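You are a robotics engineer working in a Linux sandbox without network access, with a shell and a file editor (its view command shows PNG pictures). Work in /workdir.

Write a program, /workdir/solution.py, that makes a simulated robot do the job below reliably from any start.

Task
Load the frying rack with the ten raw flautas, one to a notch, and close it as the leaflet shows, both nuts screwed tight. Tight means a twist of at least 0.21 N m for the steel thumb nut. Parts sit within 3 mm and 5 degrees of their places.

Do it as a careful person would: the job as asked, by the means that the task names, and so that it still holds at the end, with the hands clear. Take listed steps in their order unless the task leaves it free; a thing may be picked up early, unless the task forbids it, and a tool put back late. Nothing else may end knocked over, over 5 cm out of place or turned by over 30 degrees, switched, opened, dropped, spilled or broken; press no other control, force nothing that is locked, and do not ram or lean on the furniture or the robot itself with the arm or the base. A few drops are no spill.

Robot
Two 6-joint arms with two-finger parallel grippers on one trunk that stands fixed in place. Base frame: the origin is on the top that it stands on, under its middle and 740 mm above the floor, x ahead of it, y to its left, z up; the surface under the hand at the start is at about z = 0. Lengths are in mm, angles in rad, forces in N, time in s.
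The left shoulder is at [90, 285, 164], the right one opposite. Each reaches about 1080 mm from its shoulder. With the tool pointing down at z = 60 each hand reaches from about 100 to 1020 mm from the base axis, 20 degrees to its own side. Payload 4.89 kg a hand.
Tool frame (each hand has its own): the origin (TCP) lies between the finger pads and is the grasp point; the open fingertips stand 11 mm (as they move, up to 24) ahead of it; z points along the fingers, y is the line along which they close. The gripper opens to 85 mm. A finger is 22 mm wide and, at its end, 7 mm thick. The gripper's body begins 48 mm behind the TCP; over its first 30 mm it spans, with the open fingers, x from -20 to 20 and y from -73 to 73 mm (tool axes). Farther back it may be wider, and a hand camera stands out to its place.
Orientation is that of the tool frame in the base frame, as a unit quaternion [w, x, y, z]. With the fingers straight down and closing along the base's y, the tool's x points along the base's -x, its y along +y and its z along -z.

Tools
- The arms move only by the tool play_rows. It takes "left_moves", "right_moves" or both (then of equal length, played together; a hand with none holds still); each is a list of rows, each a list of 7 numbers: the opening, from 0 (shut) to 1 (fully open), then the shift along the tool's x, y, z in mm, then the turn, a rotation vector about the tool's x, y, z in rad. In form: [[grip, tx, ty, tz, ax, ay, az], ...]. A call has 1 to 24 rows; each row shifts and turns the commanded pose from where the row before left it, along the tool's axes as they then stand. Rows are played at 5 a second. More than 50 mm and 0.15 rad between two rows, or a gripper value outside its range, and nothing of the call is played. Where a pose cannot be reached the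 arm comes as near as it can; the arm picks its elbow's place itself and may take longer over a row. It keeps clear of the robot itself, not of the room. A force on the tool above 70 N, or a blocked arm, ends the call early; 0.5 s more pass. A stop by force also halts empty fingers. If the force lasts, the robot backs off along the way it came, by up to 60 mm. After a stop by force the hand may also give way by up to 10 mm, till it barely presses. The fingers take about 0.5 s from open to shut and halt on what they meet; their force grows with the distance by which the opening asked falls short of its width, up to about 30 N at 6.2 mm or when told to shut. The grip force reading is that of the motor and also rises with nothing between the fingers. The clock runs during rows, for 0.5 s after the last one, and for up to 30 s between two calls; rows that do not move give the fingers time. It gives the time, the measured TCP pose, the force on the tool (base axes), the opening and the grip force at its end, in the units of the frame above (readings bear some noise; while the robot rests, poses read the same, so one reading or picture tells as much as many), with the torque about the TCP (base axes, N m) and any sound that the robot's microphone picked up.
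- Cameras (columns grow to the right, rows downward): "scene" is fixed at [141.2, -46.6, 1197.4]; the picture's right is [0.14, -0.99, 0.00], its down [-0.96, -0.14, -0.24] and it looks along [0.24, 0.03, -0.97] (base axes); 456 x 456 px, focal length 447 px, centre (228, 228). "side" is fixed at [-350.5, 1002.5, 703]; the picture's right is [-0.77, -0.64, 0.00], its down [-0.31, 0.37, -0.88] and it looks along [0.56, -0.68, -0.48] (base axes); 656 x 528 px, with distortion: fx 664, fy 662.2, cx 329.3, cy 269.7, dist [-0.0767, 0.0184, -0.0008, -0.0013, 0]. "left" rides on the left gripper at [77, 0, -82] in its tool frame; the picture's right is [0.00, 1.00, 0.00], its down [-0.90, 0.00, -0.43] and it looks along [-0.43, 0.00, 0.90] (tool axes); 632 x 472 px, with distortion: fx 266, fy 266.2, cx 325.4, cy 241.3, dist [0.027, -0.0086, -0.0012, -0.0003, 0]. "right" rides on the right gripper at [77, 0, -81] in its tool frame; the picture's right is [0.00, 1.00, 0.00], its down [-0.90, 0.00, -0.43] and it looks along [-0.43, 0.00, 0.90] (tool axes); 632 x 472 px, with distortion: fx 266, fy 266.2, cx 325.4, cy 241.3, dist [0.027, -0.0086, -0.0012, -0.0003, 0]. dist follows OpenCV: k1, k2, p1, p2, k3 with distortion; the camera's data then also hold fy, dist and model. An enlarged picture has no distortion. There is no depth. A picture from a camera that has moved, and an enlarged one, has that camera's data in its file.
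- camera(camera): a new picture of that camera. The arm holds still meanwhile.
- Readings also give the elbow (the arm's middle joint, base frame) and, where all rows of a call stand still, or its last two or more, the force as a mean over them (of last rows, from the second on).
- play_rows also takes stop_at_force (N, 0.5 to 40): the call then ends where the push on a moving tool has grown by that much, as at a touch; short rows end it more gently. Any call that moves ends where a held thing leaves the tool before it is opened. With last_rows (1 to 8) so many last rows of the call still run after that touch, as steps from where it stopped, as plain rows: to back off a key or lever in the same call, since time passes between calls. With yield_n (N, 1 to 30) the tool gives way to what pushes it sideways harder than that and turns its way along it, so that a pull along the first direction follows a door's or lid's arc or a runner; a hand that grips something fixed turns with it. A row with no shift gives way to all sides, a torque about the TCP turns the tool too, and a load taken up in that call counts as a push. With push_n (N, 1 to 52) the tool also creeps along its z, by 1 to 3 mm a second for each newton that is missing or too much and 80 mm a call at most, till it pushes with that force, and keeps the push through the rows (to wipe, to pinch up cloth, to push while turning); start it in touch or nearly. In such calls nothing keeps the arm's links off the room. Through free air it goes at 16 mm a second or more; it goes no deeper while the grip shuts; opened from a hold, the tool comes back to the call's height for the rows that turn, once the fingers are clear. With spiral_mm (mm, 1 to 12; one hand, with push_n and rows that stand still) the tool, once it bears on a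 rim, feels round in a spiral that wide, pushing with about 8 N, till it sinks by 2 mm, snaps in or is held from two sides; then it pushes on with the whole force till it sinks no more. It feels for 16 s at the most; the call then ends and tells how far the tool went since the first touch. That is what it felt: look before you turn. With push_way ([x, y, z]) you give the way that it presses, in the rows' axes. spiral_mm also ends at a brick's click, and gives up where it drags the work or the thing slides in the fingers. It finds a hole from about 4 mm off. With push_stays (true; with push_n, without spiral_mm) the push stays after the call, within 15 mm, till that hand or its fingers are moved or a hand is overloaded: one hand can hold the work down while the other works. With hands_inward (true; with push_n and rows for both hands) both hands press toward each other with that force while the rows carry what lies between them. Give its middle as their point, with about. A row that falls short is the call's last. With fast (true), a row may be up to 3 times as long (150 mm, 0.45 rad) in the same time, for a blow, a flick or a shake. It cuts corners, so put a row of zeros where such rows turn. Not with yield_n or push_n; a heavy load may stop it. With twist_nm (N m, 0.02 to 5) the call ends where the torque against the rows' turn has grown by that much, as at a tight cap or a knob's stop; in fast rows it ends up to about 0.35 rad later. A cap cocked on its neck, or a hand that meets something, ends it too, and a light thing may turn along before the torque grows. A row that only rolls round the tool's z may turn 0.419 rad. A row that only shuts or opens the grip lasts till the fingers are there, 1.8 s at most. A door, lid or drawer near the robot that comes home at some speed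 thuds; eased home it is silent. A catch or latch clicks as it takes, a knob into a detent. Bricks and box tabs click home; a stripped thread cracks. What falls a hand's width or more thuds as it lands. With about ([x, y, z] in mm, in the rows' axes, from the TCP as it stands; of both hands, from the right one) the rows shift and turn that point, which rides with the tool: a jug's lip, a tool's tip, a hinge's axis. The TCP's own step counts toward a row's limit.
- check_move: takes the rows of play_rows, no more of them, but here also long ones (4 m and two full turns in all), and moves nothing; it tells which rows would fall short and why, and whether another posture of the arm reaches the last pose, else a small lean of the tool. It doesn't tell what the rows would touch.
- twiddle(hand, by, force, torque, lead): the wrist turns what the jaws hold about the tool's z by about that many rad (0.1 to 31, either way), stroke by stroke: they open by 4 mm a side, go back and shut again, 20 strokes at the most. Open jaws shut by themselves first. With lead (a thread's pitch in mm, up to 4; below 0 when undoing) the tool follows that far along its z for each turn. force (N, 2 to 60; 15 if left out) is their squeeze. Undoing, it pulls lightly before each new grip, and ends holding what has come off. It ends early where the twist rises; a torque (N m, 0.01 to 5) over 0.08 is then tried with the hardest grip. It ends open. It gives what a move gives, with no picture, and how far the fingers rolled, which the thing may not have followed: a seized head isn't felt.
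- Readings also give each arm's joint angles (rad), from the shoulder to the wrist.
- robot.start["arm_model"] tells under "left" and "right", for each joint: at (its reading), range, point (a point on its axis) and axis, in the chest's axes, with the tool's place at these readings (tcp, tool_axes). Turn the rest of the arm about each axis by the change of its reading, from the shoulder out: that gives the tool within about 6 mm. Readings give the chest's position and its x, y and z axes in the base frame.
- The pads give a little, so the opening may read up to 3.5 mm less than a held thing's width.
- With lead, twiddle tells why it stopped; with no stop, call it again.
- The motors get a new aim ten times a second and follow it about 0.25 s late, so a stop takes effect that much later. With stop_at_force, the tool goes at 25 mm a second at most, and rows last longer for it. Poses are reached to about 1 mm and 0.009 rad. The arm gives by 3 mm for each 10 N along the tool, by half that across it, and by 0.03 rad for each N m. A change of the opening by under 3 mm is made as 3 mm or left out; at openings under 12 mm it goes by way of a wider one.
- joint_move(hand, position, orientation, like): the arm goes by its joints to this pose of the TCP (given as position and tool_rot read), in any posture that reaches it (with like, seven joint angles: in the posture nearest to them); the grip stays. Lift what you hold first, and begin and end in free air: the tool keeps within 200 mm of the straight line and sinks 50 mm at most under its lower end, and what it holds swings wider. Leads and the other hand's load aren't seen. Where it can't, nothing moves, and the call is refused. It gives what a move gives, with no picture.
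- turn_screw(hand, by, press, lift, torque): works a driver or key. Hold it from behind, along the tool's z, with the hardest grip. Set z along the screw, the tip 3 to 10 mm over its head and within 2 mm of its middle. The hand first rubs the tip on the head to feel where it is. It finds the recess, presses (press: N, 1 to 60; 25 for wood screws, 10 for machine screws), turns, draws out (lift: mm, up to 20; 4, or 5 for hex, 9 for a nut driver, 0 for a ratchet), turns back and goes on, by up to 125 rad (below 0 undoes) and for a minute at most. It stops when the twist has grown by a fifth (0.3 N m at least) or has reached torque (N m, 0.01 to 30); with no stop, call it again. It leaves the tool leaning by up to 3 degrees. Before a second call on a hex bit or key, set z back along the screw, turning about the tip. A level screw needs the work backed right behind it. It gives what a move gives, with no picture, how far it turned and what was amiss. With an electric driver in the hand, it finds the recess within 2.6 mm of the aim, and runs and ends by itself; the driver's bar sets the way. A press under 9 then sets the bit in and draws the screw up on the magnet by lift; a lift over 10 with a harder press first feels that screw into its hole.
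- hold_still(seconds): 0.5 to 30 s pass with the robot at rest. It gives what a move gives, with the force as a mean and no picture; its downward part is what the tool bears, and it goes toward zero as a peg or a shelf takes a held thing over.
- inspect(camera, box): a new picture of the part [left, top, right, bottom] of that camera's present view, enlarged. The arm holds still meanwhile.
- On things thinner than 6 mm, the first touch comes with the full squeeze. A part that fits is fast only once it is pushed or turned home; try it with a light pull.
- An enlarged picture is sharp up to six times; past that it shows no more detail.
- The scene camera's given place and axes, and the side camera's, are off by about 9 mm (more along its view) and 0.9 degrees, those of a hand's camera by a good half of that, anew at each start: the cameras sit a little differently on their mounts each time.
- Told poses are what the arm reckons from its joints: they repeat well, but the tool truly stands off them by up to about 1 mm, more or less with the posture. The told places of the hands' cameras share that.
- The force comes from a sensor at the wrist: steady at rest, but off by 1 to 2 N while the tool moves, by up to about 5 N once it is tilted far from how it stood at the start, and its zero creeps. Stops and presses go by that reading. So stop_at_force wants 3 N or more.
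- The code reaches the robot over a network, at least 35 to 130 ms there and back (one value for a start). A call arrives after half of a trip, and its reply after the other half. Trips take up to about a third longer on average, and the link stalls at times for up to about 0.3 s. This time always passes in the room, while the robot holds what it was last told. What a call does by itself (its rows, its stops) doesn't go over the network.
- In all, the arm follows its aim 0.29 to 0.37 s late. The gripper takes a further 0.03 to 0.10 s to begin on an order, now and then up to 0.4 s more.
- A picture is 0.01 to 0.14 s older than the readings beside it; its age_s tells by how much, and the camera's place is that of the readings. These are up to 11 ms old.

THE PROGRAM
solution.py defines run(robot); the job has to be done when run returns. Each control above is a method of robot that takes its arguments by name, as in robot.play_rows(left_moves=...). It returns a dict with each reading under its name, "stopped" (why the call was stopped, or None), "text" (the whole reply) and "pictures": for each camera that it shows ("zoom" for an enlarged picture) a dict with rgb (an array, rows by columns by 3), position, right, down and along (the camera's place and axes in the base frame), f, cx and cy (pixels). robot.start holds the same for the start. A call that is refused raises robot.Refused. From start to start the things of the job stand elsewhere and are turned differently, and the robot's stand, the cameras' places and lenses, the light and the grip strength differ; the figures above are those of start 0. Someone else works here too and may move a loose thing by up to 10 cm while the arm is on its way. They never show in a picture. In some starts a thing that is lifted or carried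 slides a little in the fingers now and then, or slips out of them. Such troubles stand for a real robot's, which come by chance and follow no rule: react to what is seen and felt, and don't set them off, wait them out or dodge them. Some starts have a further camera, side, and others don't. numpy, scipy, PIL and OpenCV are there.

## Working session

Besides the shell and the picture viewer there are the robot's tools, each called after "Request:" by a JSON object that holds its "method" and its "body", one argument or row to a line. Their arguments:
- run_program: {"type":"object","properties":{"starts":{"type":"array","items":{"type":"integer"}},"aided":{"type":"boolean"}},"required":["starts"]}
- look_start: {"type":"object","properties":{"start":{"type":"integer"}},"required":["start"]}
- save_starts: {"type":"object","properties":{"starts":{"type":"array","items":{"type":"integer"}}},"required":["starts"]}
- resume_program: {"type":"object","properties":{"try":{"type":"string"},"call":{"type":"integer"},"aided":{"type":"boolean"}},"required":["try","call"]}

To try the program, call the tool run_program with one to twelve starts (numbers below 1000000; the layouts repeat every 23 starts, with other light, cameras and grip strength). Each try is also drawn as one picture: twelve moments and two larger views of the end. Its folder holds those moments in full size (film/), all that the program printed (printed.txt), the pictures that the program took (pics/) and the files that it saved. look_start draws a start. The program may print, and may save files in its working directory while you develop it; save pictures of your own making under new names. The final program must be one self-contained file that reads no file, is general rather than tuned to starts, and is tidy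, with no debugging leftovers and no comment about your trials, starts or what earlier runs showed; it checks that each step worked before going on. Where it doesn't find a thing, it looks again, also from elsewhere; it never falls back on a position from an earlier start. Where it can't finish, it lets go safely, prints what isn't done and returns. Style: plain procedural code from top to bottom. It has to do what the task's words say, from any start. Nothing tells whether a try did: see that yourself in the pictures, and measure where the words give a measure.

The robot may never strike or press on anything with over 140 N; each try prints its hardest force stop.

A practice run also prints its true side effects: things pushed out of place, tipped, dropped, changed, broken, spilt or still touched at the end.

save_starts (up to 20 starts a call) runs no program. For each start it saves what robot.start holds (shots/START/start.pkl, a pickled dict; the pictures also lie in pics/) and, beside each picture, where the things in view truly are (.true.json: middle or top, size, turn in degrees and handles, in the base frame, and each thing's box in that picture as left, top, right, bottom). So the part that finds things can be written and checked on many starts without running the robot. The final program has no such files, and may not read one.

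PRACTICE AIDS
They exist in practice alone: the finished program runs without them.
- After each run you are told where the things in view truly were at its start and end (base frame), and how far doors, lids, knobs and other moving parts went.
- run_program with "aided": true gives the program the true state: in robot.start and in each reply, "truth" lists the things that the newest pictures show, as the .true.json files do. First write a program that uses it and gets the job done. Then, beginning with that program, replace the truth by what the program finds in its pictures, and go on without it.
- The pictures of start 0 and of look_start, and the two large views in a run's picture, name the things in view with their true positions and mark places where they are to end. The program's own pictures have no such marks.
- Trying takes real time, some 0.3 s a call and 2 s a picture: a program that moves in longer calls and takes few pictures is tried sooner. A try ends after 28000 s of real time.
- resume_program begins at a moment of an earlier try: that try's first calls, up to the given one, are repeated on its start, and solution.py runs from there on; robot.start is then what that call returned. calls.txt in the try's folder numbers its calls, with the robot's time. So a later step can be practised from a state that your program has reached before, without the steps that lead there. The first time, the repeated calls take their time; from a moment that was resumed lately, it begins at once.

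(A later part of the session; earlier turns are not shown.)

Request:
{"method": "run_program", "body": {
  "starts": [218,219,220,223,224,225,227,228,229,234]
}}

```text
start 218: the program ran to its end; ended at 1359 s after 752 calls; force stops 0; side effects: none; picture: runs/042_start218/film.png
truly, at the start (base frame, mm): rack base middle [318.0, -19.0, 59.0], turned 62.0 degrees; raw flauta middle [287.0, 374.0, 20.0], turned -90.0 degrees; raw flauta middle [287.0, 327.0, 20.0], turned -90.0 degrees; raw flauta middle [287.0, 280.0, 20.0], turned -90.0 degrees; raw flauta middle [287.0, 233.0, 20.0], turned -90.0 degrees; raw flauta middle [287.0, 186.0, 20.0], turned -90.0 degrees; dark spacer middle [183.0, -228.0, 15.0], turned 102.0 degrees; dark spacer middle [245.0, -204.0, 23.0], turned -118.0 degrees; raw flauta middle [437.0, 374.0, 20.0], turned -90.0 degrees; raw flauta middle [437.0, 327.0, 20.0], turned -90.0 degrees; raw flauta middle [437.0, 280.0, 20.0], turned -90.0 degrees; raw flauta middle [437.0, 233.0, 20.0], turned -90.0 degrees; raw flauta middle [437.0, 186.0, 20.0], turned -90.0 degrees; dark spacer middle [249.0, -313.0, 23.0], turned -173.0 degrees; dark spacer middle [174.0, -308.0, 15.0], turned 126.0 degrees; notched tier middle [319.0, -342.0, 31.0], turned -90.0 degrees
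truly, at the end (base frame, mm): rack base middle [317.0, -19.0, 59.0], turned 62.0 degrees; raw flauta middle [299.0, -54.0, 26.0], turned -118.0 degrees; raw flauta middle [356.0, 52.0, 26.0], turned -118.0 degrees; raw flauta middle [336.0, 17.0, 26.0], turned -118.0 degrees; raw flauta middle [280.0, -90.0, 64.0], turned -118.0 degrees; raw flauta middle [279.0, -92.0, 26.0], turned -118.0 degrees; dark spacer middle [375.0, 89.0, 67.0], turned 134.0 degrees; dark spacer middle [260.0, -127.0, 29.0], turned -99.0 degrees; raw flauta middle [299.0, -55.0, 64.0], turned -118.0 degrees; raw flauta middle [316.0, -18.0, 64.0], turned -118.0 degrees; raw flauta middle [336.0, 18.0, 64.0], turned -118.0 degrees; raw flauta middle [357.0, 53.0, 64.0], turned -118.0 degrees; raw flauta middle [318.0, -20.0, 26.0], turned -118.0 degrees; dark spacer middle [259.0, -127.0, 67.0], turned -126.0 degrees; dark spacer middle [375.0, 89.0, 29.0], turned 121.0 degrees; notched tier middle [317.0, -19.0, 54.0], turned 62.0 degrees
The rack is loaded and closed, and both nuts are tight.

start 219: the program ran to its end; ended at 1611 s after 770 calls; force stops 0; side effects: none; picture: runs/042_start219/film.png
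truly, at the start (base frame, mm): rack base middle [331.0, 131.0, 59.0], turned 161.0 degrees; raw flauta middle [291.0, 476.0, 20.0], turned -90.0 degrees; raw flauta middle [291.0, 429.0, 20.0], turned -90.0 degrees; raw flauta middle [292.0, 382.0, 20.0], turned -90.0 degrees; raw flauta middle [292.0, 335.0, 20.0], turned -90.0 degrees; raw flauta middle [292.0, 288.0, 20.0], turned -90.0 degrees; dark spacer middle [232.0, -45.0, 15.0], turned -121.0 degrees; dark spacer middle [319.0, -67.0, 15.0], turned 13.0 degrees; raw flauta middle [441.0, 477.0, 20.0], turned -90.0 degrees; raw flauta middle [441.0, 430.0, 20.0], turned -90.0 degrees; raw flauta middle [442.0, 383.0, 20.0], turned -90.0 degrees; raw flauta middle [442.0, 336.0, 20.0], turned -90.0 degrees; raw flauta middle [442.0, 289.0, 20.0], turned -90.0 degrees; dark spacer middle [165.0, -338.0, 15.0], turned -156.0 degrees; dark spacer middle [209.0, -235.0, 23.0], turned -43.0 degrees; notched tier middle [306.0, -255.0, 31.0], turned -89.0 degrees
truly, at the end (base frame, mm): rack base middle [330.0, 130.0, 59.0], turned 161.0 degrees; raw flauta middle [407.0, 104.0, 26.0], turned 161.0 degrees; raw flauta middle [331.0, 130.0, 26.0], turned 161.0 degrees; raw flauta middle [369.0, 116.0, 26.0], turned 161.0 degrees; raw flauta middle [292.0, 143.0, 26.0], turned 161.0 degrees; raw flauta middle [254.0, 157.0, 26.0], turned 161.0 degrees; dark spacer middle [446.0, 90.0, 29.0], turned -111.0 degrees; dark spacer middle [215.0, 170.0, 67.0], turned 34.0 degrees; raw flauta middle [407.0, 104.0, 64.0], turned 161.0 degrees; raw flauta middle [293.0, 144.0, 64.0], turned 161.0 degrees; raw flauta middle [254.0, 157.0, 64.0], turned 161.0 degrees; raw flauta middle [369.0, 118.0, 64.0], turned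 161.0 degrees; raw flauta middle [331.0, 131.0, 64.0], turned 161.0 degrees; dark spacer middle [445.0, 90.0, 67.0], turned -146.0 degrees; dark spacer middle [215.0, 169.0, 29.0], turned -11.0 degrees; notched tier middle [330.0, 131.0, 54.0], turned 161.0 degrees
Trying again: the flauta left the fingers
Trying again: the flauta left the fingers
Trying again: the grid isn't where it was
The rack is loaded and closed, and both nuts are tight.

start 220: the program ran to its end; ended at 1801 s after 870 calls; force stops 0; side effects: none; picture: runs/042_start220/film.png
truly, at the start (base frame, mm): rack base middle [322.0, -37.0, 59.0], turned -173.0 degrees; raw flauta middle [288.0, 325.0, 20.0], turned -92.0 degrees; raw flauta middle [286.0, 278.0, 20.0], turned -92.0 degrees; raw flauta middle [285.0, 231.0, 20.0], turned -92.0 degrees; raw flauta middle [283.0, 184.0, 20.0], turned -92.0 degrees; raw flauta middle [282.0, 137.0, 20.0], turned -92.0 degrees; dark spacer middle [195.0, -323.0, 15.0], turned -151.0 degrees; dark spacer middle [220.0, -175.0, 15.0], turned 152.0 degrees; raw flauta middle [438.0, 320.0, 20.0], turned -92.0 degrees; raw flauta middle [436.0, 273.0, 20.0], turned -92.0 degrees; raw flauta middle [435.0, 226.0, 20.0], turned -92.0 degrees; raw flauta middle [433.0, 179.0, 20.0], turned -92.0 degrees; raw flauta middle [432.0, 132.0, 20.0], turned -92.0 degrees; dark spacer middle [238.0, -361.0, 23.0], turned -90.0 degrees; dark spacer middle [184.0, -408.0, 15.0], turned -24.0 degrees; notched tier middle [315.0, -395.0, 31.0], turned -90.0 degrees
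truly, at the end (base frame, mm): rack base middle [322.0, -37.0, 59.0], turned -173.0 degrees; raw flauta middle [242.0, -47.0, 26.0], turned -173.0 degrees; raw flauta middle [281.0, -42.0, 26.0], turned -173.0 degrees; raw flauta middle [321.0, -37.0, 26.0], turned -173.0 degrees; raw flauta middle [401.0, -27.0, 64.0], turned -173.0 degrees; raw flauta middle [361.0, -31.0, 64.0], turned -173.0 degrees; raw flauta middle [361.0, -32.0, 26.0], turned -173.0 degrees; raw flauta middle [242.0, -46.0, 64.0], turned -173.0 degrees; raw flauta middle [402.0, -27.0, 26.0], turned -173.0 degrees; raw flauta middle [321.0, -37.0, 64.0], turned -173.0 degrees; raw flauta middle [282.0, -41.0, 64.0], turned -173.0 degrees; dark spacer middle [442.0, -23.0, 29.0], turned -54.0 degrees; dark spacer middle [442.0, -23.0, 67.0], turned 13.0 degrees; notched tier middle [321.0, -37.0, 54.0], turned 7.0 degrees; cover grid middle [322.0, -37.0, 86.0], turned 7.0 degrees; rack handle middle [322.0, -37.0, 132.0], turned 7.0 degrees
Trying again: the spacer isn't where it was
The rack is loaded and closed, and both nuts are tight.

start 223: the program ran to its end; ended at 1428 s after 719 calls; force stops 0; side effects: none; picture: runs/042_start223/film.png
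truly, at the start (base frame, mm): rack base middle [383.0, -25.0, 59.0], turned -95.0 degrees; raw flauta middle [284.0, 373.0, 20.0], turned -88.0 degrees; raw flauta middle [285.0, 326.0, 20.0], turned -88.0 degrees; raw flauta middle [286.0, 279.0, 20.0], turned -88.0 degrees; raw flauta middle [287.0, 232.0, 20.0], turned -88.0 degrees; raw flauta middle [289.0, 185.0, 20.0], turned -88.0 degrees; dark spacer middle [252.0, -82.0, 15.0], turned -58.0 degrees; dark spacer middle [216.0, -154.0, 15.0], turned -50.0 degrees; raw flauta middle [434.0, 377.0, 20.0], turned -88.0 degrees; raw flauta middle [435.0, 330.0, 20.0], turned -88.0 degrees; raw flauta middle [436.0, 283.0, 20.0], turned -88.0 degrees; raw flauta middle [437.0, 236.0, 20.0], turned -88.0 degrees; raw flauta middle [439.0, 189.0, 20.0], turned -88.0 degrees; dark spacer middle [148.0, -375.0, 15.0], turned -13.0 degrees; dark spacer middle [220.0, -359.0, 23.0], turned -150.0 degrees; notched tier middle [315.0, -345.0, 31.0], turned -90.0 degrees
truly, at the end (base frame, mm): rack base middle [382.0, -25.0, 59.0], turned -95.0 degrees; raw flauta middle [376.0, -106.0, 26.0], turned -95.0 degrees; raw flauta middle [383.0, -25.0, 26.0], turned -95.0 degrees; raw flauta middle [379.0, -65.0, 26.0], turned -95.0 degrees; raw flauta middle [386.0, 16.0, 64.0], turned -95.0 degrees; raw flauta middle [390.0, 56.0, 64.0], turned -95.0 degrees; dark spacer middle [393.0, 97.0, 29.0], turned -70.0 degrees; dark spacer middle [372.0, -146.0, 29.0], turned -46.0 degrees; raw flauta middle [387.0, 16.0, 26.0], turned -95.0 degrees; raw flauta middle [374.0, -106.0, 64.0], turned -95.0 degrees; raw flauta middle [379.0, -65.0, 64.0], turned -95.0 degrees; raw flauta middle [383.0, -25.0, 64.0], turned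 -95.0 degrees; raw flauta middle [390.0, 57.0, 26.0], turned -95.0 degrees; dark spacer middle [372.0, -146.0, 67.0], turned -72.0 degrees; notched tier middle [382.0, -25.0, 54.0], turned 85.0 degrees; cover grid middle [382.0, -25.0, 86.0], turned -95.0 degrees
Trying again: the flauta left the fingers
Trying again: the spacer left the fingers
The rack is loaded and closed, and both nuts are tight.

start 224: the program ran to its end; ended at 3287 s after 1600 calls; force stops 0; side effects: none; picture: runs/042_start224/film.png
truly, at the start (base frame, mm): rack base middle [314.0, 28.0, 59.0], turned 165.0 degrees; raw flauta middle [291.0, 477.0, 20.0], turned -92.0 degrees; raw flauta middle [289.0, 430.0, 20.0], turned -92.0 degrees; raw flauta middle [288.0, 383.0, 20.0], turned -92.0 degrees; raw flauta middle [286.0, 336.0, 20.0], turned -92.0 degrees; raw flauta middle [284.0, 289.0, 20.0], turned -92.0 degrees; dark spacer middle [238.0, -113.0, 23.0], turned -90.0 degrees; dark spacer middle [173.0, -148.0, 15.0], turned 9.0 degrees; raw flauta middle [441.0, 472.0, 20.0], turned -92.0 degrees; raw flauta middle [439.0, 425.0, 20.0], turned -92.0 degrees; raw flauta middle [438.0, 378.0, 20.0], turned -92.0 degrees; raw flauta middle [436.0, 331.0, 20.0], turned -92.0 degrees; raw flauta middle [434.0, 284.0, 20.0], turned -92.0 degrees; dark spacer middle [178.0, -294.0, 15.0], turned -110.0 degrees; dark spacer middle [194.0, -210.0, 15.0], turned -32.0 degrees; notched tier middle [315.0, -245.0, 31.0], turned -90.0 degrees
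truly, at the end (base frame, mm): rack base middle [314.0, 28.0, 59.0], turned 165.0 degrees; raw flauta middle [275.0, 39.0, 64.0], turned 165.0 degrees; raw flauta middle [236.0, 49.0, 64.0], turned 165.0 degrees; raw flauta middle [393.0, 7.0, 26.0], turned 165.0 degrees; raw flauta middle [274.0, 39.0, 26.0], turned 165.0 degrees; raw flauta middle [314.0, 28.0, 26.0], turned 166.0 degrees; dark spacer middle [196.0, 58.0, 67.0], turned -74.0 degrees; dark spacer middle [431.0, -3.0, 29.0], turned 2.0 degrees; raw flauta middle [315.0, 28.0, 64.0], turned 166.0 degrees; raw flauta middle [353.0, 18.0, 64.0], turned 166.0 degrees; raw flauta middle [235.0, 48.0, 26.0], turned 166.0 degrees; raw flauta middle [392.0, 8.0, 64.0], turned 165.0 degrees; raw flauta middle [353.0, 19.0, 26.0], turned 165.0 degrees; dark spacer middle [432.0, -3.0, 67.0], turned -110.0 degrees; dark spacer middle [196.0, 58.0, 29.0], turned -7.0 degrees; notched tier middle [314.0, 28.0, 55.0], turned 165.0 degrees
Trying again: the flauta left the fingers
Trying again: the nut left the fingers
Trying again: the nut isn't where it was
Trying again: the nut isn't where it was
Trying again: the arm can't get where it was sent
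 in wrapper
    r = inner(*a, **k)
  File "solution.py", line 858, in look_at
    return shoot(target, margin)
  File "solution.py", line 1883, in shoot
    p = _shoot(*a); p["n"] = len(DEV["pics"])
  File "solution.py", line 536, in shoot
    zoom = call("inspect", camera=S["hand"], box=corners)["pictures"]["zoom"]
           ~~~~^^^^^^^^^^^^^^^^^^^^^^^^^^^^^^^^^^^^^^^^^^
  File "solution.py", line 1874, in call
    if DEV["calls"] > DEV.get("limit", 1600): raise RuntimeError("call limit")
                                              ^^^^^^^^^^^^^^^^^^^^^^^^^^^^^^^^
RuntimeError: call limit

start 225: the program ran to its end; ended at 1457 s after 780 calls; force stops 0; side effects: none; picture: runs/042_start225/film.png
truly, at the start (base frame, mm): rack base middle [392.0, 67.0, 59.0], turned -94.0 degrees; raw flauta middle [294.0, 472.0, 20.0], turned -92.0 degrees; raw flauta middle [292.0, 425.0, 20.0], turned -92.0 degrees; raw flauta middle [291.0, 378.0, 20.0], turned -92.0 degrees; raw flauta middle [289.0, 331.0, 20.0], turned -92.0 degrees; raw flauta middle [288.0, 284.0, 20.0], turned -92.0 degrees; dark spacer middle [207.0, -31.0, 15.0], turned -15.0 degrees; dark spacer middle [204.0, 22.0, 15.0], turned 154.0 degrees; raw flauta middle [444.0, 467.0, 20.0], turned -92.0 degrees; raw flauta middle [442.0, 420.0, 20.0], turned -92.0 degrees; raw flauta middle [441.0, 373.0, 20.0], turned -92.0 degrees; raw flauta middle [439.0, 326.0, 20.0], turned -92.0 degrees; raw flauta middle [438.0, 279.0, 20.0], turned -92.0 degrees; dark spacer middle [140.0, -317.0, 15.0], turned -164.0 degrees; dark spacer middle [157.0, -214.0, 15.0], turned -75.0 degrees; notched tier middle [320.0, -257.0, 31.0], turned -91.0 degrees
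truly, at the end (base frame, mm): rack base middle [392.0, 67.0, 59.0], turned -94.0 degrees; raw flauta middle [385.0, -13.0, 26.0], turned -94.0 degrees; raw flauta middle [391.0, 67.0, 26.0], turned -94.0 degrees; raw flauta middle [388.0, 28.0, 26.0], turned -95.0 degrees; raw flauta middle [395.0, 108.0, 26.0], turned -94.0 degrees; raw flauta middle [398.0, 148.0, 26.0], turned -94.0 degrees; dark spacer middle [382.0, -55.0, 29.0], turned -39.0 degrees; dark spacer middle [401.0, 189.0, 29.0], turned 151.0 degrees; raw flauta middle [394.0, 108.0, 64.0], turned -94.0 degrees; raw flauta middle [398.0, 149.0, 64.0], turned 86.0 degrees; raw flauta middle [390.0, 68.0, 64.0], turned -94.0 degrees; raw flauta middle [389.0, 28.0, 64.0], turned -94.0 degrees; raw flauta middle [385.0, -14.0, 64.0], turned -94.0 degrees; dark spacer middle [401.0, 189.0, 67.0], turned -163.0 degrees; dark spacer middle [383.0, -54.0, 67.0], turned -74.0 degrees; notched tier middle [391.0, 67.0, 54.0], turned -94.0 degrees
Trying again: the flauta left the fingers
Trying again: the nut left the fingers
The rack is loaded and closed, and both nuts are tight.

start 227: the program ran to its end; ended at 1556 s after 796 calls; force stops 0; side effects: none; picture: runs/042_start227/film.png
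truly, at the start (base frame, mm): rack base middle [304.0, 137.0, 59.0], turned 4.0 degrees; raw flauta middle [278.0, 480.0, 20.0], turned -91.0 degrees; raw flauta middle [277.0, 433.0, 20.0], turned -91.0 degrees; raw flauta middle [276.0, 386.0, 20.0], turned -91.0 degrees; raw flauta middle [275.0, 339.0, 20.0], turned -91.0 degrees; raw flauta middle [274.0, 293.0, 20.0], turned -91.0 degrees; dark spacer middle [257.0, 27.0, 15.0], turned -4.0 degrees; dark spacer middle [298.0, -30.0, 15.0], turned -17.0 degrees; raw flauta middle [428.0, 477.0, 20.0], turned -91.0 degrees; raw flauta middle [427.0, 430.0, 20.0], turned -91.0 degrees; raw flauta middle [426.0, 383.0, 20.0], turned -91.0 degrees; raw flauta middle [425.0, 336.0, 20.0], turned -91.0 degrees; raw flauta middle [424.0, 289.0, 20.0], turned -91.0 degrees; dark spacer middle [139.0, -259.0, 15.0], turned -156.0 degrees; dark spacer middle [238.0, -203.0, 23.0], turned 117.0 degrees; notched tier middle [315.0, -245.0, 31.0], turned -90.0 degrees
truly, at the end (base frame, mm): rack base middle [304.0, 137.0, 59.0], turned 4.0 degrees; raw flauta middle [224.0, 131.0, 26.0], turned -176.0 degrees; raw flauta middle [345.0, 139.0, 26.0], turned -177.0 degrees; raw flauta middle [384.0, 145.0, 26.0], turned -177.0 degrees; raw flauta middle [265.0, 134.0, 26.0], turned -176.0 degrees; raw flauta middle [304.0, 136.0, 26.0], turned -176.0 degrees; dark spacer middle [183.0, 129.0, 67.0], turned -33.0 degrees; dark spacer middle [426.0, 145.0, 29.0], turned -15.0 degrees; raw flauta middle [344.0, 139.0, 64.0], turned -176.0 degrees; raw flauta middle [385.0, 142.0, 64.0], turned -176.0 degrees; raw flauta middle [223.0, 132.0, 64.0], turned -177.0 degrees; raw flauta middle [262.0, 135.0, 64.0], turned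 -176.0 degrees; raw flauta middle [304.0, 137.0, 64.0], turned -176.0 degrees; dark spacer middle [426.0, 144.0, 67.0], turned -153.0 degrees; dark spacer middle [182.0, 129.0, 29.0], turned 176.0 degrees; notched tier middle [305.0, 136.0, 55.0], turned -176.0 degrees
Trying again: the flauta isn't where it was
Trying again: the flauta left the fingers
Trying again: the handle left the fingers
The rack is loaded and closed, and both nuts are tight.

start 228: the program ran to its end; ended at 1350 s after 710 calls; force stops 0; side effects: none; picture: runs/042_start228/film.png
truly, at the start (base frame, mm): rack base middle [347.0, 22.0, 59.0], turned -163.0 degrees; raw flauta middle [281.0, 389.0, 20.0], turned -90.0 degrees; raw flauta middle [281.0, 342.0, 20.0], turned -90.0 degrees; raw flauta middle [281.0, 295.0, 20.0], turned -90.0 degrees; raw flauta middle [281.0, 248.0, 20.0], turned -90.0 degrees; raw flauta middle [281.0, 201.0, 20.0], turned -90.0 degrees; dark spacer middle [343.0, -154.0, 15.0], turned -2.0 degrees; dark spacer middle [204.0, -242.0, 15.0], turned 20.0 degrees; raw flauta middle [431.0, 389.0, 20.0], turned -90.0 degrees; raw flauta middle [431.0, 342.0, 20.0], turned -90.0 degrees; raw flauta middle [431.0, 295.0, 20.0], turned -90.0 degrees; raw flauta middle [431.0, 248.0, 20.0], turned -90.0 degrees; raw flauta middle [431.0, 201.0, 20.0], turned -90.0 degrees; dark spacer middle [238.0, -311.0, 23.0], turned -90.0 degrees; dark spacer middle [197.0, -437.0, 15.0], turned -89.0 degrees; notched tier middle [315.0, -345.0, 31.0], turned -90.0 degrees
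truly, at the end (base frame, mm): rack base middle [347.0, 22.0, 59.0], turned -163.0 degrees; raw flauta middle [269.0, -2.0, 26.0], turned -162.0 degrees; raw flauta middle [309.0, 9.0, 26.0], turned -163.0 degrees; raw flauta middle [348.0, 22.0, 26.0], turned -162.0 degrees; raw flauta middle [424.0, 47.0, 26.0], turned -162.0 degrees; raw flauta middle [386.0, 35.0, 26.0], turned -163.0 degrees; dark spacer middle [231.0, -14.0, 29.0], turned 21.0 degrees; dark spacer middle [231.0, -15.0, 67.0], turned 69.0 degrees; raw flauta middle [270.0, -3.0, 64.0], turned -162.0 degrees; raw flauta middle [309.0, 9.0, 64.0], turned -163.0 degrees; raw flauta middle [347.0, 22.0, 64.0], turned -162.0 degrees; raw flauta middle [385.0, 35.0, 64.0], turned -162.0 degrees; raw flauta middle [424.0, 47.0, 64.0], turned -162.0 degrees; dark spacer middle [463.0, 59.0, 29.0], turned -57.0 degrees; dark spacer middle [464.0, 59.0, 67.0], turned -33.0 degrees; notched tier middle [348.0, 22.0, 54.0], turned 18.0 degrees
The rack is loaded and closed, and both nuts are tight.

start 229: the program ran to its end; ended at 1394 s after 731 calls; force stops 0; side effects: none; picture: runs/042_start229/film.png
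truly, at the start (base frame, mm): rack base middle [338.0, 85.0, 59.0], turned 116.0 degrees; raw flauta middle [287.0, 474.0, 20.0], turned -90.0 degrees; raw flauta middle [287.0, 427.0, 20.0], turned -90.0 degrees; raw flauta middle [287.0, 380.0, 20.0], turned -90.0 degrees; raw flauta middle [287.0, 333.0, 20.0], turned -90.0 degrees; raw flauta middle [287.0, 286.0, 20.0], turned -90.0 degrees; dark spacer middle [191.0, 28.0, 15.0], turned 98.0 degrees; dark spacer middle [180.0, -112.0, 15.0], turned -7.0 degrees; raw flauta middle [437.0, 474.0, 20.0], turned -90.0 degrees; raw flauta middle [437.0, 427.0, 20.0], turned -90.0 degrees; raw flauta middle [437.0, 380.0, 20.0], turned -90.0 degrees; raw flauta middle [437.0, 333.0, 20.0], turned -90.0 degrees; raw flauta middle [437.0, 286.0, 20.0], turned -90.0 degrees; dark spacer middle [180.0, -220.0, 15.0], turned -33.0 degrees; dark spacer middle [225.0, -219.0, 23.0], turned -10.0 degrees; notched tier middle [315.0, -245.0, 31.0], turned -90.0 degrees
truly, at the end (base frame, mm): rack base middle [337.0, 84.0, 59.0], turned 116.0 degrees; raw flauta middle [372.0, 11.0, 26.0], turned -64.0 degrees; raw flauta middle [336.0, 83.0, 26.0], turned -64.0 degrees; raw flauta middle [354.0, 47.0, 26.0], turned -64.0 degrees; raw flauta middle [302.0, 157.0, 26.0], turned -64.0 degrees; raw flauta middle [319.0, 121.0, 26.0], turned -64.0 degrees; dark spacer middle [284.0, 194.0, 67.0], turned 94.0 degrees; dark spacer middle [390.0, -26.0, 29.0], turned -16.0 degrees; raw flauta middle [337.0, 86.0, 64.0], turned -64.0 degrees; raw flauta middle [354.0, 49.0, 64.0], turned -64.0 degrees; raw flauta middle [372.0, 12.0, 64.0], turned -64.0 degrees; raw flauta middle [319.0, 121.0, 64.0], turned -64.0 degrees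; raw flauta middle [302.0, 157.0, 64.0], turned -64.0 degrees; dark spacer middle [390.0, -26.0, 67.0], turned -22.0 degrees; dark spacer middle [283.0, 194.0, 29.0], turned 35.0 degrees; notched tier middle [337.0, 84.0, 55.0], turned -64.0 degrees
Trying again: the nut left the fingers
The rack is loaded and closed, and both nuts are tight.

start 234: the program ran to its end; ended at 1426 s after 752 calls; force stops 0; side effects: none; picture: runs/042_start234/film.png
truly, at the start (base frame, mm): rack base middle [317.0, 107.0, 59.0], turned 34.0 degrees; raw flauta middle [283.0, 493.0, 20.0], turned -91.0 degrees; raw flauta middle [283.0, 446.0, 20.0], turned -91.0 degrees; raw flauta middle [282.0, 399.0, 20.0], turned -91.0 degrees; raw flauta middle [282.0, 352.0, 20.0], turned -91.0 degrees; raw flauta middle [282.0, 305.0, 20.0], turned -91.0 degrees; dark spacer middle [182.0, -69.0, 15.0], turned -122.0 degrees; dark spacer middle [360.0, -65.0, 15.0], turned 134.0 degrees; raw flauta middle [433.0, 491.0, 20.0], turned -91.0 degrees; raw flauta middle [433.0, 444.0, 20.0], turned -91.0 degrees; raw flauta middle [432.0, 397.0, 20.0], turned -91.0 degrees; raw flauta middle [432.0, 350.0, 20.0], turned -91.0 degrees; raw flauta middle [432.0, 303.0, 20.0], turned -91.0 degrees; dark spacer middle [184.0, -339.0, 10.0], turned 96.0 degrees; dark spacer middle [228.0, -273.0, 23.0], turned -163.0 degrees; notched tier middle [315.0, -245.0, 31.0], turned -90.0 degrees
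truly, at the end (base frame, mm): rack base middle [317.0, 107.0, 59.0], turned 34.0 degrees; raw flauta middle [250.0, 61.0, 26.0], turned -146.0 degrees; raw flauta middle [283.0, 83.0, 26.0], turned -146.0 degrees; raw flauta middle [350.0, 130.0, 26.0], turned -147.0 degrees; raw flauta middle [317.0, 106.0, 26.0], turned -146.0 degrees; raw flauta middle [384.0, 152.0, 26.0], turned -146.0 degrees; dark spacer middle [216.0, 38.0, 29.0], turned -108.0 degrees; raw flauta middle [318.0, 107.0, 64.0], turned -146.0 degrees; raw flauta middle [352.0, 130.0, 64.0], turned -146.0 degrees; raw flauta middle [385.0, 152.0, 64.0], turned -145.0 degrees; raw flauta middle [284.0, 85.0, 64.0], turned -146.0 degrees; raw flauta middle [250.0, 63.0, 64.0], turned -146.0 degrees; dark spacer middle [418.0, 176.0, 67.0], turned -123.0 degrees; dark spacer middle [215.0, 38.0, 67.0], turned -108.0 degrees; notched tier middle [317.0, 107.0, 54.0], turned -146.0 degrees; cover grid middle [317.0, 107.0, 86.0], turned 34.0 degrees
The rack is loaded and closed, and both nuts are tight.
```

```bash
cd /workdir && ls && cat lg.sh br.sh && ls -d */ | head -50
```

```text
bird.py
br.sh
build.py
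cal1.py
dev.py
ed.py
hooks.py
lg.sh
meas.py
mont.py
ortho.py
pics
res.py
resm.py
runs
shots
show.py
solution.py
src
src_old1
src_old10
src_old2
src_old3
src_old4
src_old5
src_old6
src_old7
src_old8
src_old9
start0
stress.py
surv.py
truth.py
v
xlib.py
#!/bin/bash
# lg.sh run start [from to]
f=$(ls -d /workdir/runs/$(printf %03d $1)_start$2)/log.txt
sed -E 's/ t=[0-9]+ w=[0-9]+\] +/] /; s/ +/ /g; s/\[ /[/g; s/ z\[0\. 0\. 1\.\]//g' $f | cut -c1-${W:-190} | sed -n "${3:-1},${4:-\$}p"
#!/bin/bash
# br.sh run start fromcall tocall
W=${W:-185} ./lg.sh $1 $2 | awk -v a=$3 -v b=$4 '{n=substr($1,2)+0} n>=a&&n<=b' | grep -vE "${X:-travel|sits -> True|follow_rack|look_at|back_off|put_in F|choose_seat}" | sed -E 's/ M\[[^]]*\]//; s/ err\[[^]]*\]//; s/ kept .*//'
pics/
runs/
shots/
src/
src_old1/
src_old10/
src_old2/
src_old3/
src_old4/
src_old5/
src_old6/
src_old7/
src_old8/
src_old9/
start0/
v/
```

```bash
cd /workdir && ls runs/042_start224 && wc -l runs/042_start224/log.txt && cat runs/042_start224/printed.txt | head -50 && ./lg.sh 42 224 | grep -n "====" | head -60
```

```text
calls.txt
film
film.png
log.pkl
log.txt
pics
printed.txt
solution.py
1701 runs/042_start224/log.txt
Trying again: the flauta left the fingers
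Trying again: the nut left the fingers
Trying again: the nut isn't where it was
Trying again: the nut isn't where it was
Trying again: the arm can't get where it was sent
 in wrapper
    r = inner(*a, **k)
  File "solution.py", line 858, in look_at
    return shoot(target, margin)
  File "solution.py", line 1883, in shoot
    p = _shoot(*a); p["n"] = len(DEV["pics"])
  File "solution.py", line 536, in shoot
    zoom = call("inspect", camera=S["hand"], box=corners)["pictures"]["zoom"]
           ~~~~^^^^^^^^^^^^^^^^^^^^^^^^^^^^^^^^^^^^^^^^^^
  File "solution.py", line 1874, in call
    if DEV["calls"] > DEV.get("limit", 1600): raise RuntimeError("call limit")
                                              ^^^^^^^^^^^^^^^^^^^^^^^^^^^^^^^^
RuntimeError: call limit

61:[96] ==== FILL flauta [81. 0. 25.5]
73:[109] ==== FILL flauta [81. 0. 25.5]
98:[139] ==== FILL flauta [40.5 0. 25.5]
101:[140] ==== FILL flauta [40.5 0. 25.5]
120:[162] ==== FILL flauta [0. 0. 25.5]
124:[163] ==== FILL flauta [0. 0. 25.5]
143:[185] ==== FILL flauta [-40.5 0. 25.5]
148:[186] ==== FILL flauta [-40.5 0. 25.5]
167:[208] ==== FILL flauta [-81. 0. 25.5]
173:[209] ==== FILL flauta [-81. 0. 25.5]
192:[231] ==== FILL spacer [-122. 0. 28.5]
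199:[232] ==== FILL spacer [-122. 0. 28.5]
225:[261] ==== FILL spacer [122. 0. 28.5]
228:[262] ==== FILL spacer [122. 0. 28.5]
253:[289] ==== FILL tier [0. 0. 43.5]
256:[290] ==== FILL tier [0. 0. 43.5]
288:[323] ==== FILL flauta [81. 0. 63.5]
291:[324] ==== FILL flauta [81. 0. 63.5]
311:[347] ==== FILL flauta [40.5 0. 63.5]
314:[348] ==== FILL flauta [40.5 0. 63.5]
333:[369] ==== FILL flauta [0. 0. 63.5]
337:[370] ==== FILL flauta [0. 0. 63.5]
356:[391] ==== FILL flauta [-40.5 0. 63.5]
361:[392] ==== FILL flauta [-40.5 0. 63.5]
380:[413] ==== FILL flauta [-81. 0. 63.5]
386:[414] ==== FILL flauta [-81. 0. 63.5]
405:[435] ==== FILL spacer [-122. 0. 66.5]
412:[436] ==== FILL spacer [-122. 0. 66.5]
439:[465] ==== FILL spacer [122. 0. 66.5]
442:[466] ==== FILL spacer [122. 0. 66.5]
468:[497] ==== FILL grid [0. 0. 81.5]
471:[498] ==== FILL grid [0. 0. 81.5]
503:[531] ==== FILL handle [0. 0. 89.5]
506:[532] ==== FILL handle [0. 0. 89.5]
534:[561] ==== FILL nut [-122. 0. 108.5]
537:[562] ==== FILL nut [-122. 0. 108.5]
552:[588] ==== FILL nut [-122. 0. 108.5]
576:[612] ==== FILL nut [-122. 0. 108.5]
579:[614] ==== FILL nut [-122. 0. 108.5]
585:[620] ==== FILL nut [-122. 0. 108.5]
591:[626] ==== FILL nut [-122. 0. 108.5]
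595:[628] ==== FILL nut [122. 0. 108.5]
609:[651] ==== FILL nut [122. 0. 108.5]
626:[667] ==== FILL nut [122. 0. 108.5]
1099:[1100] ==== FILL nut [122. 0. 108.5]
1191:[1186] ==== FILL nut [122. 0. 108.5]
1470:[1448] ==== FILL nut [122. 0. 108.5]
```

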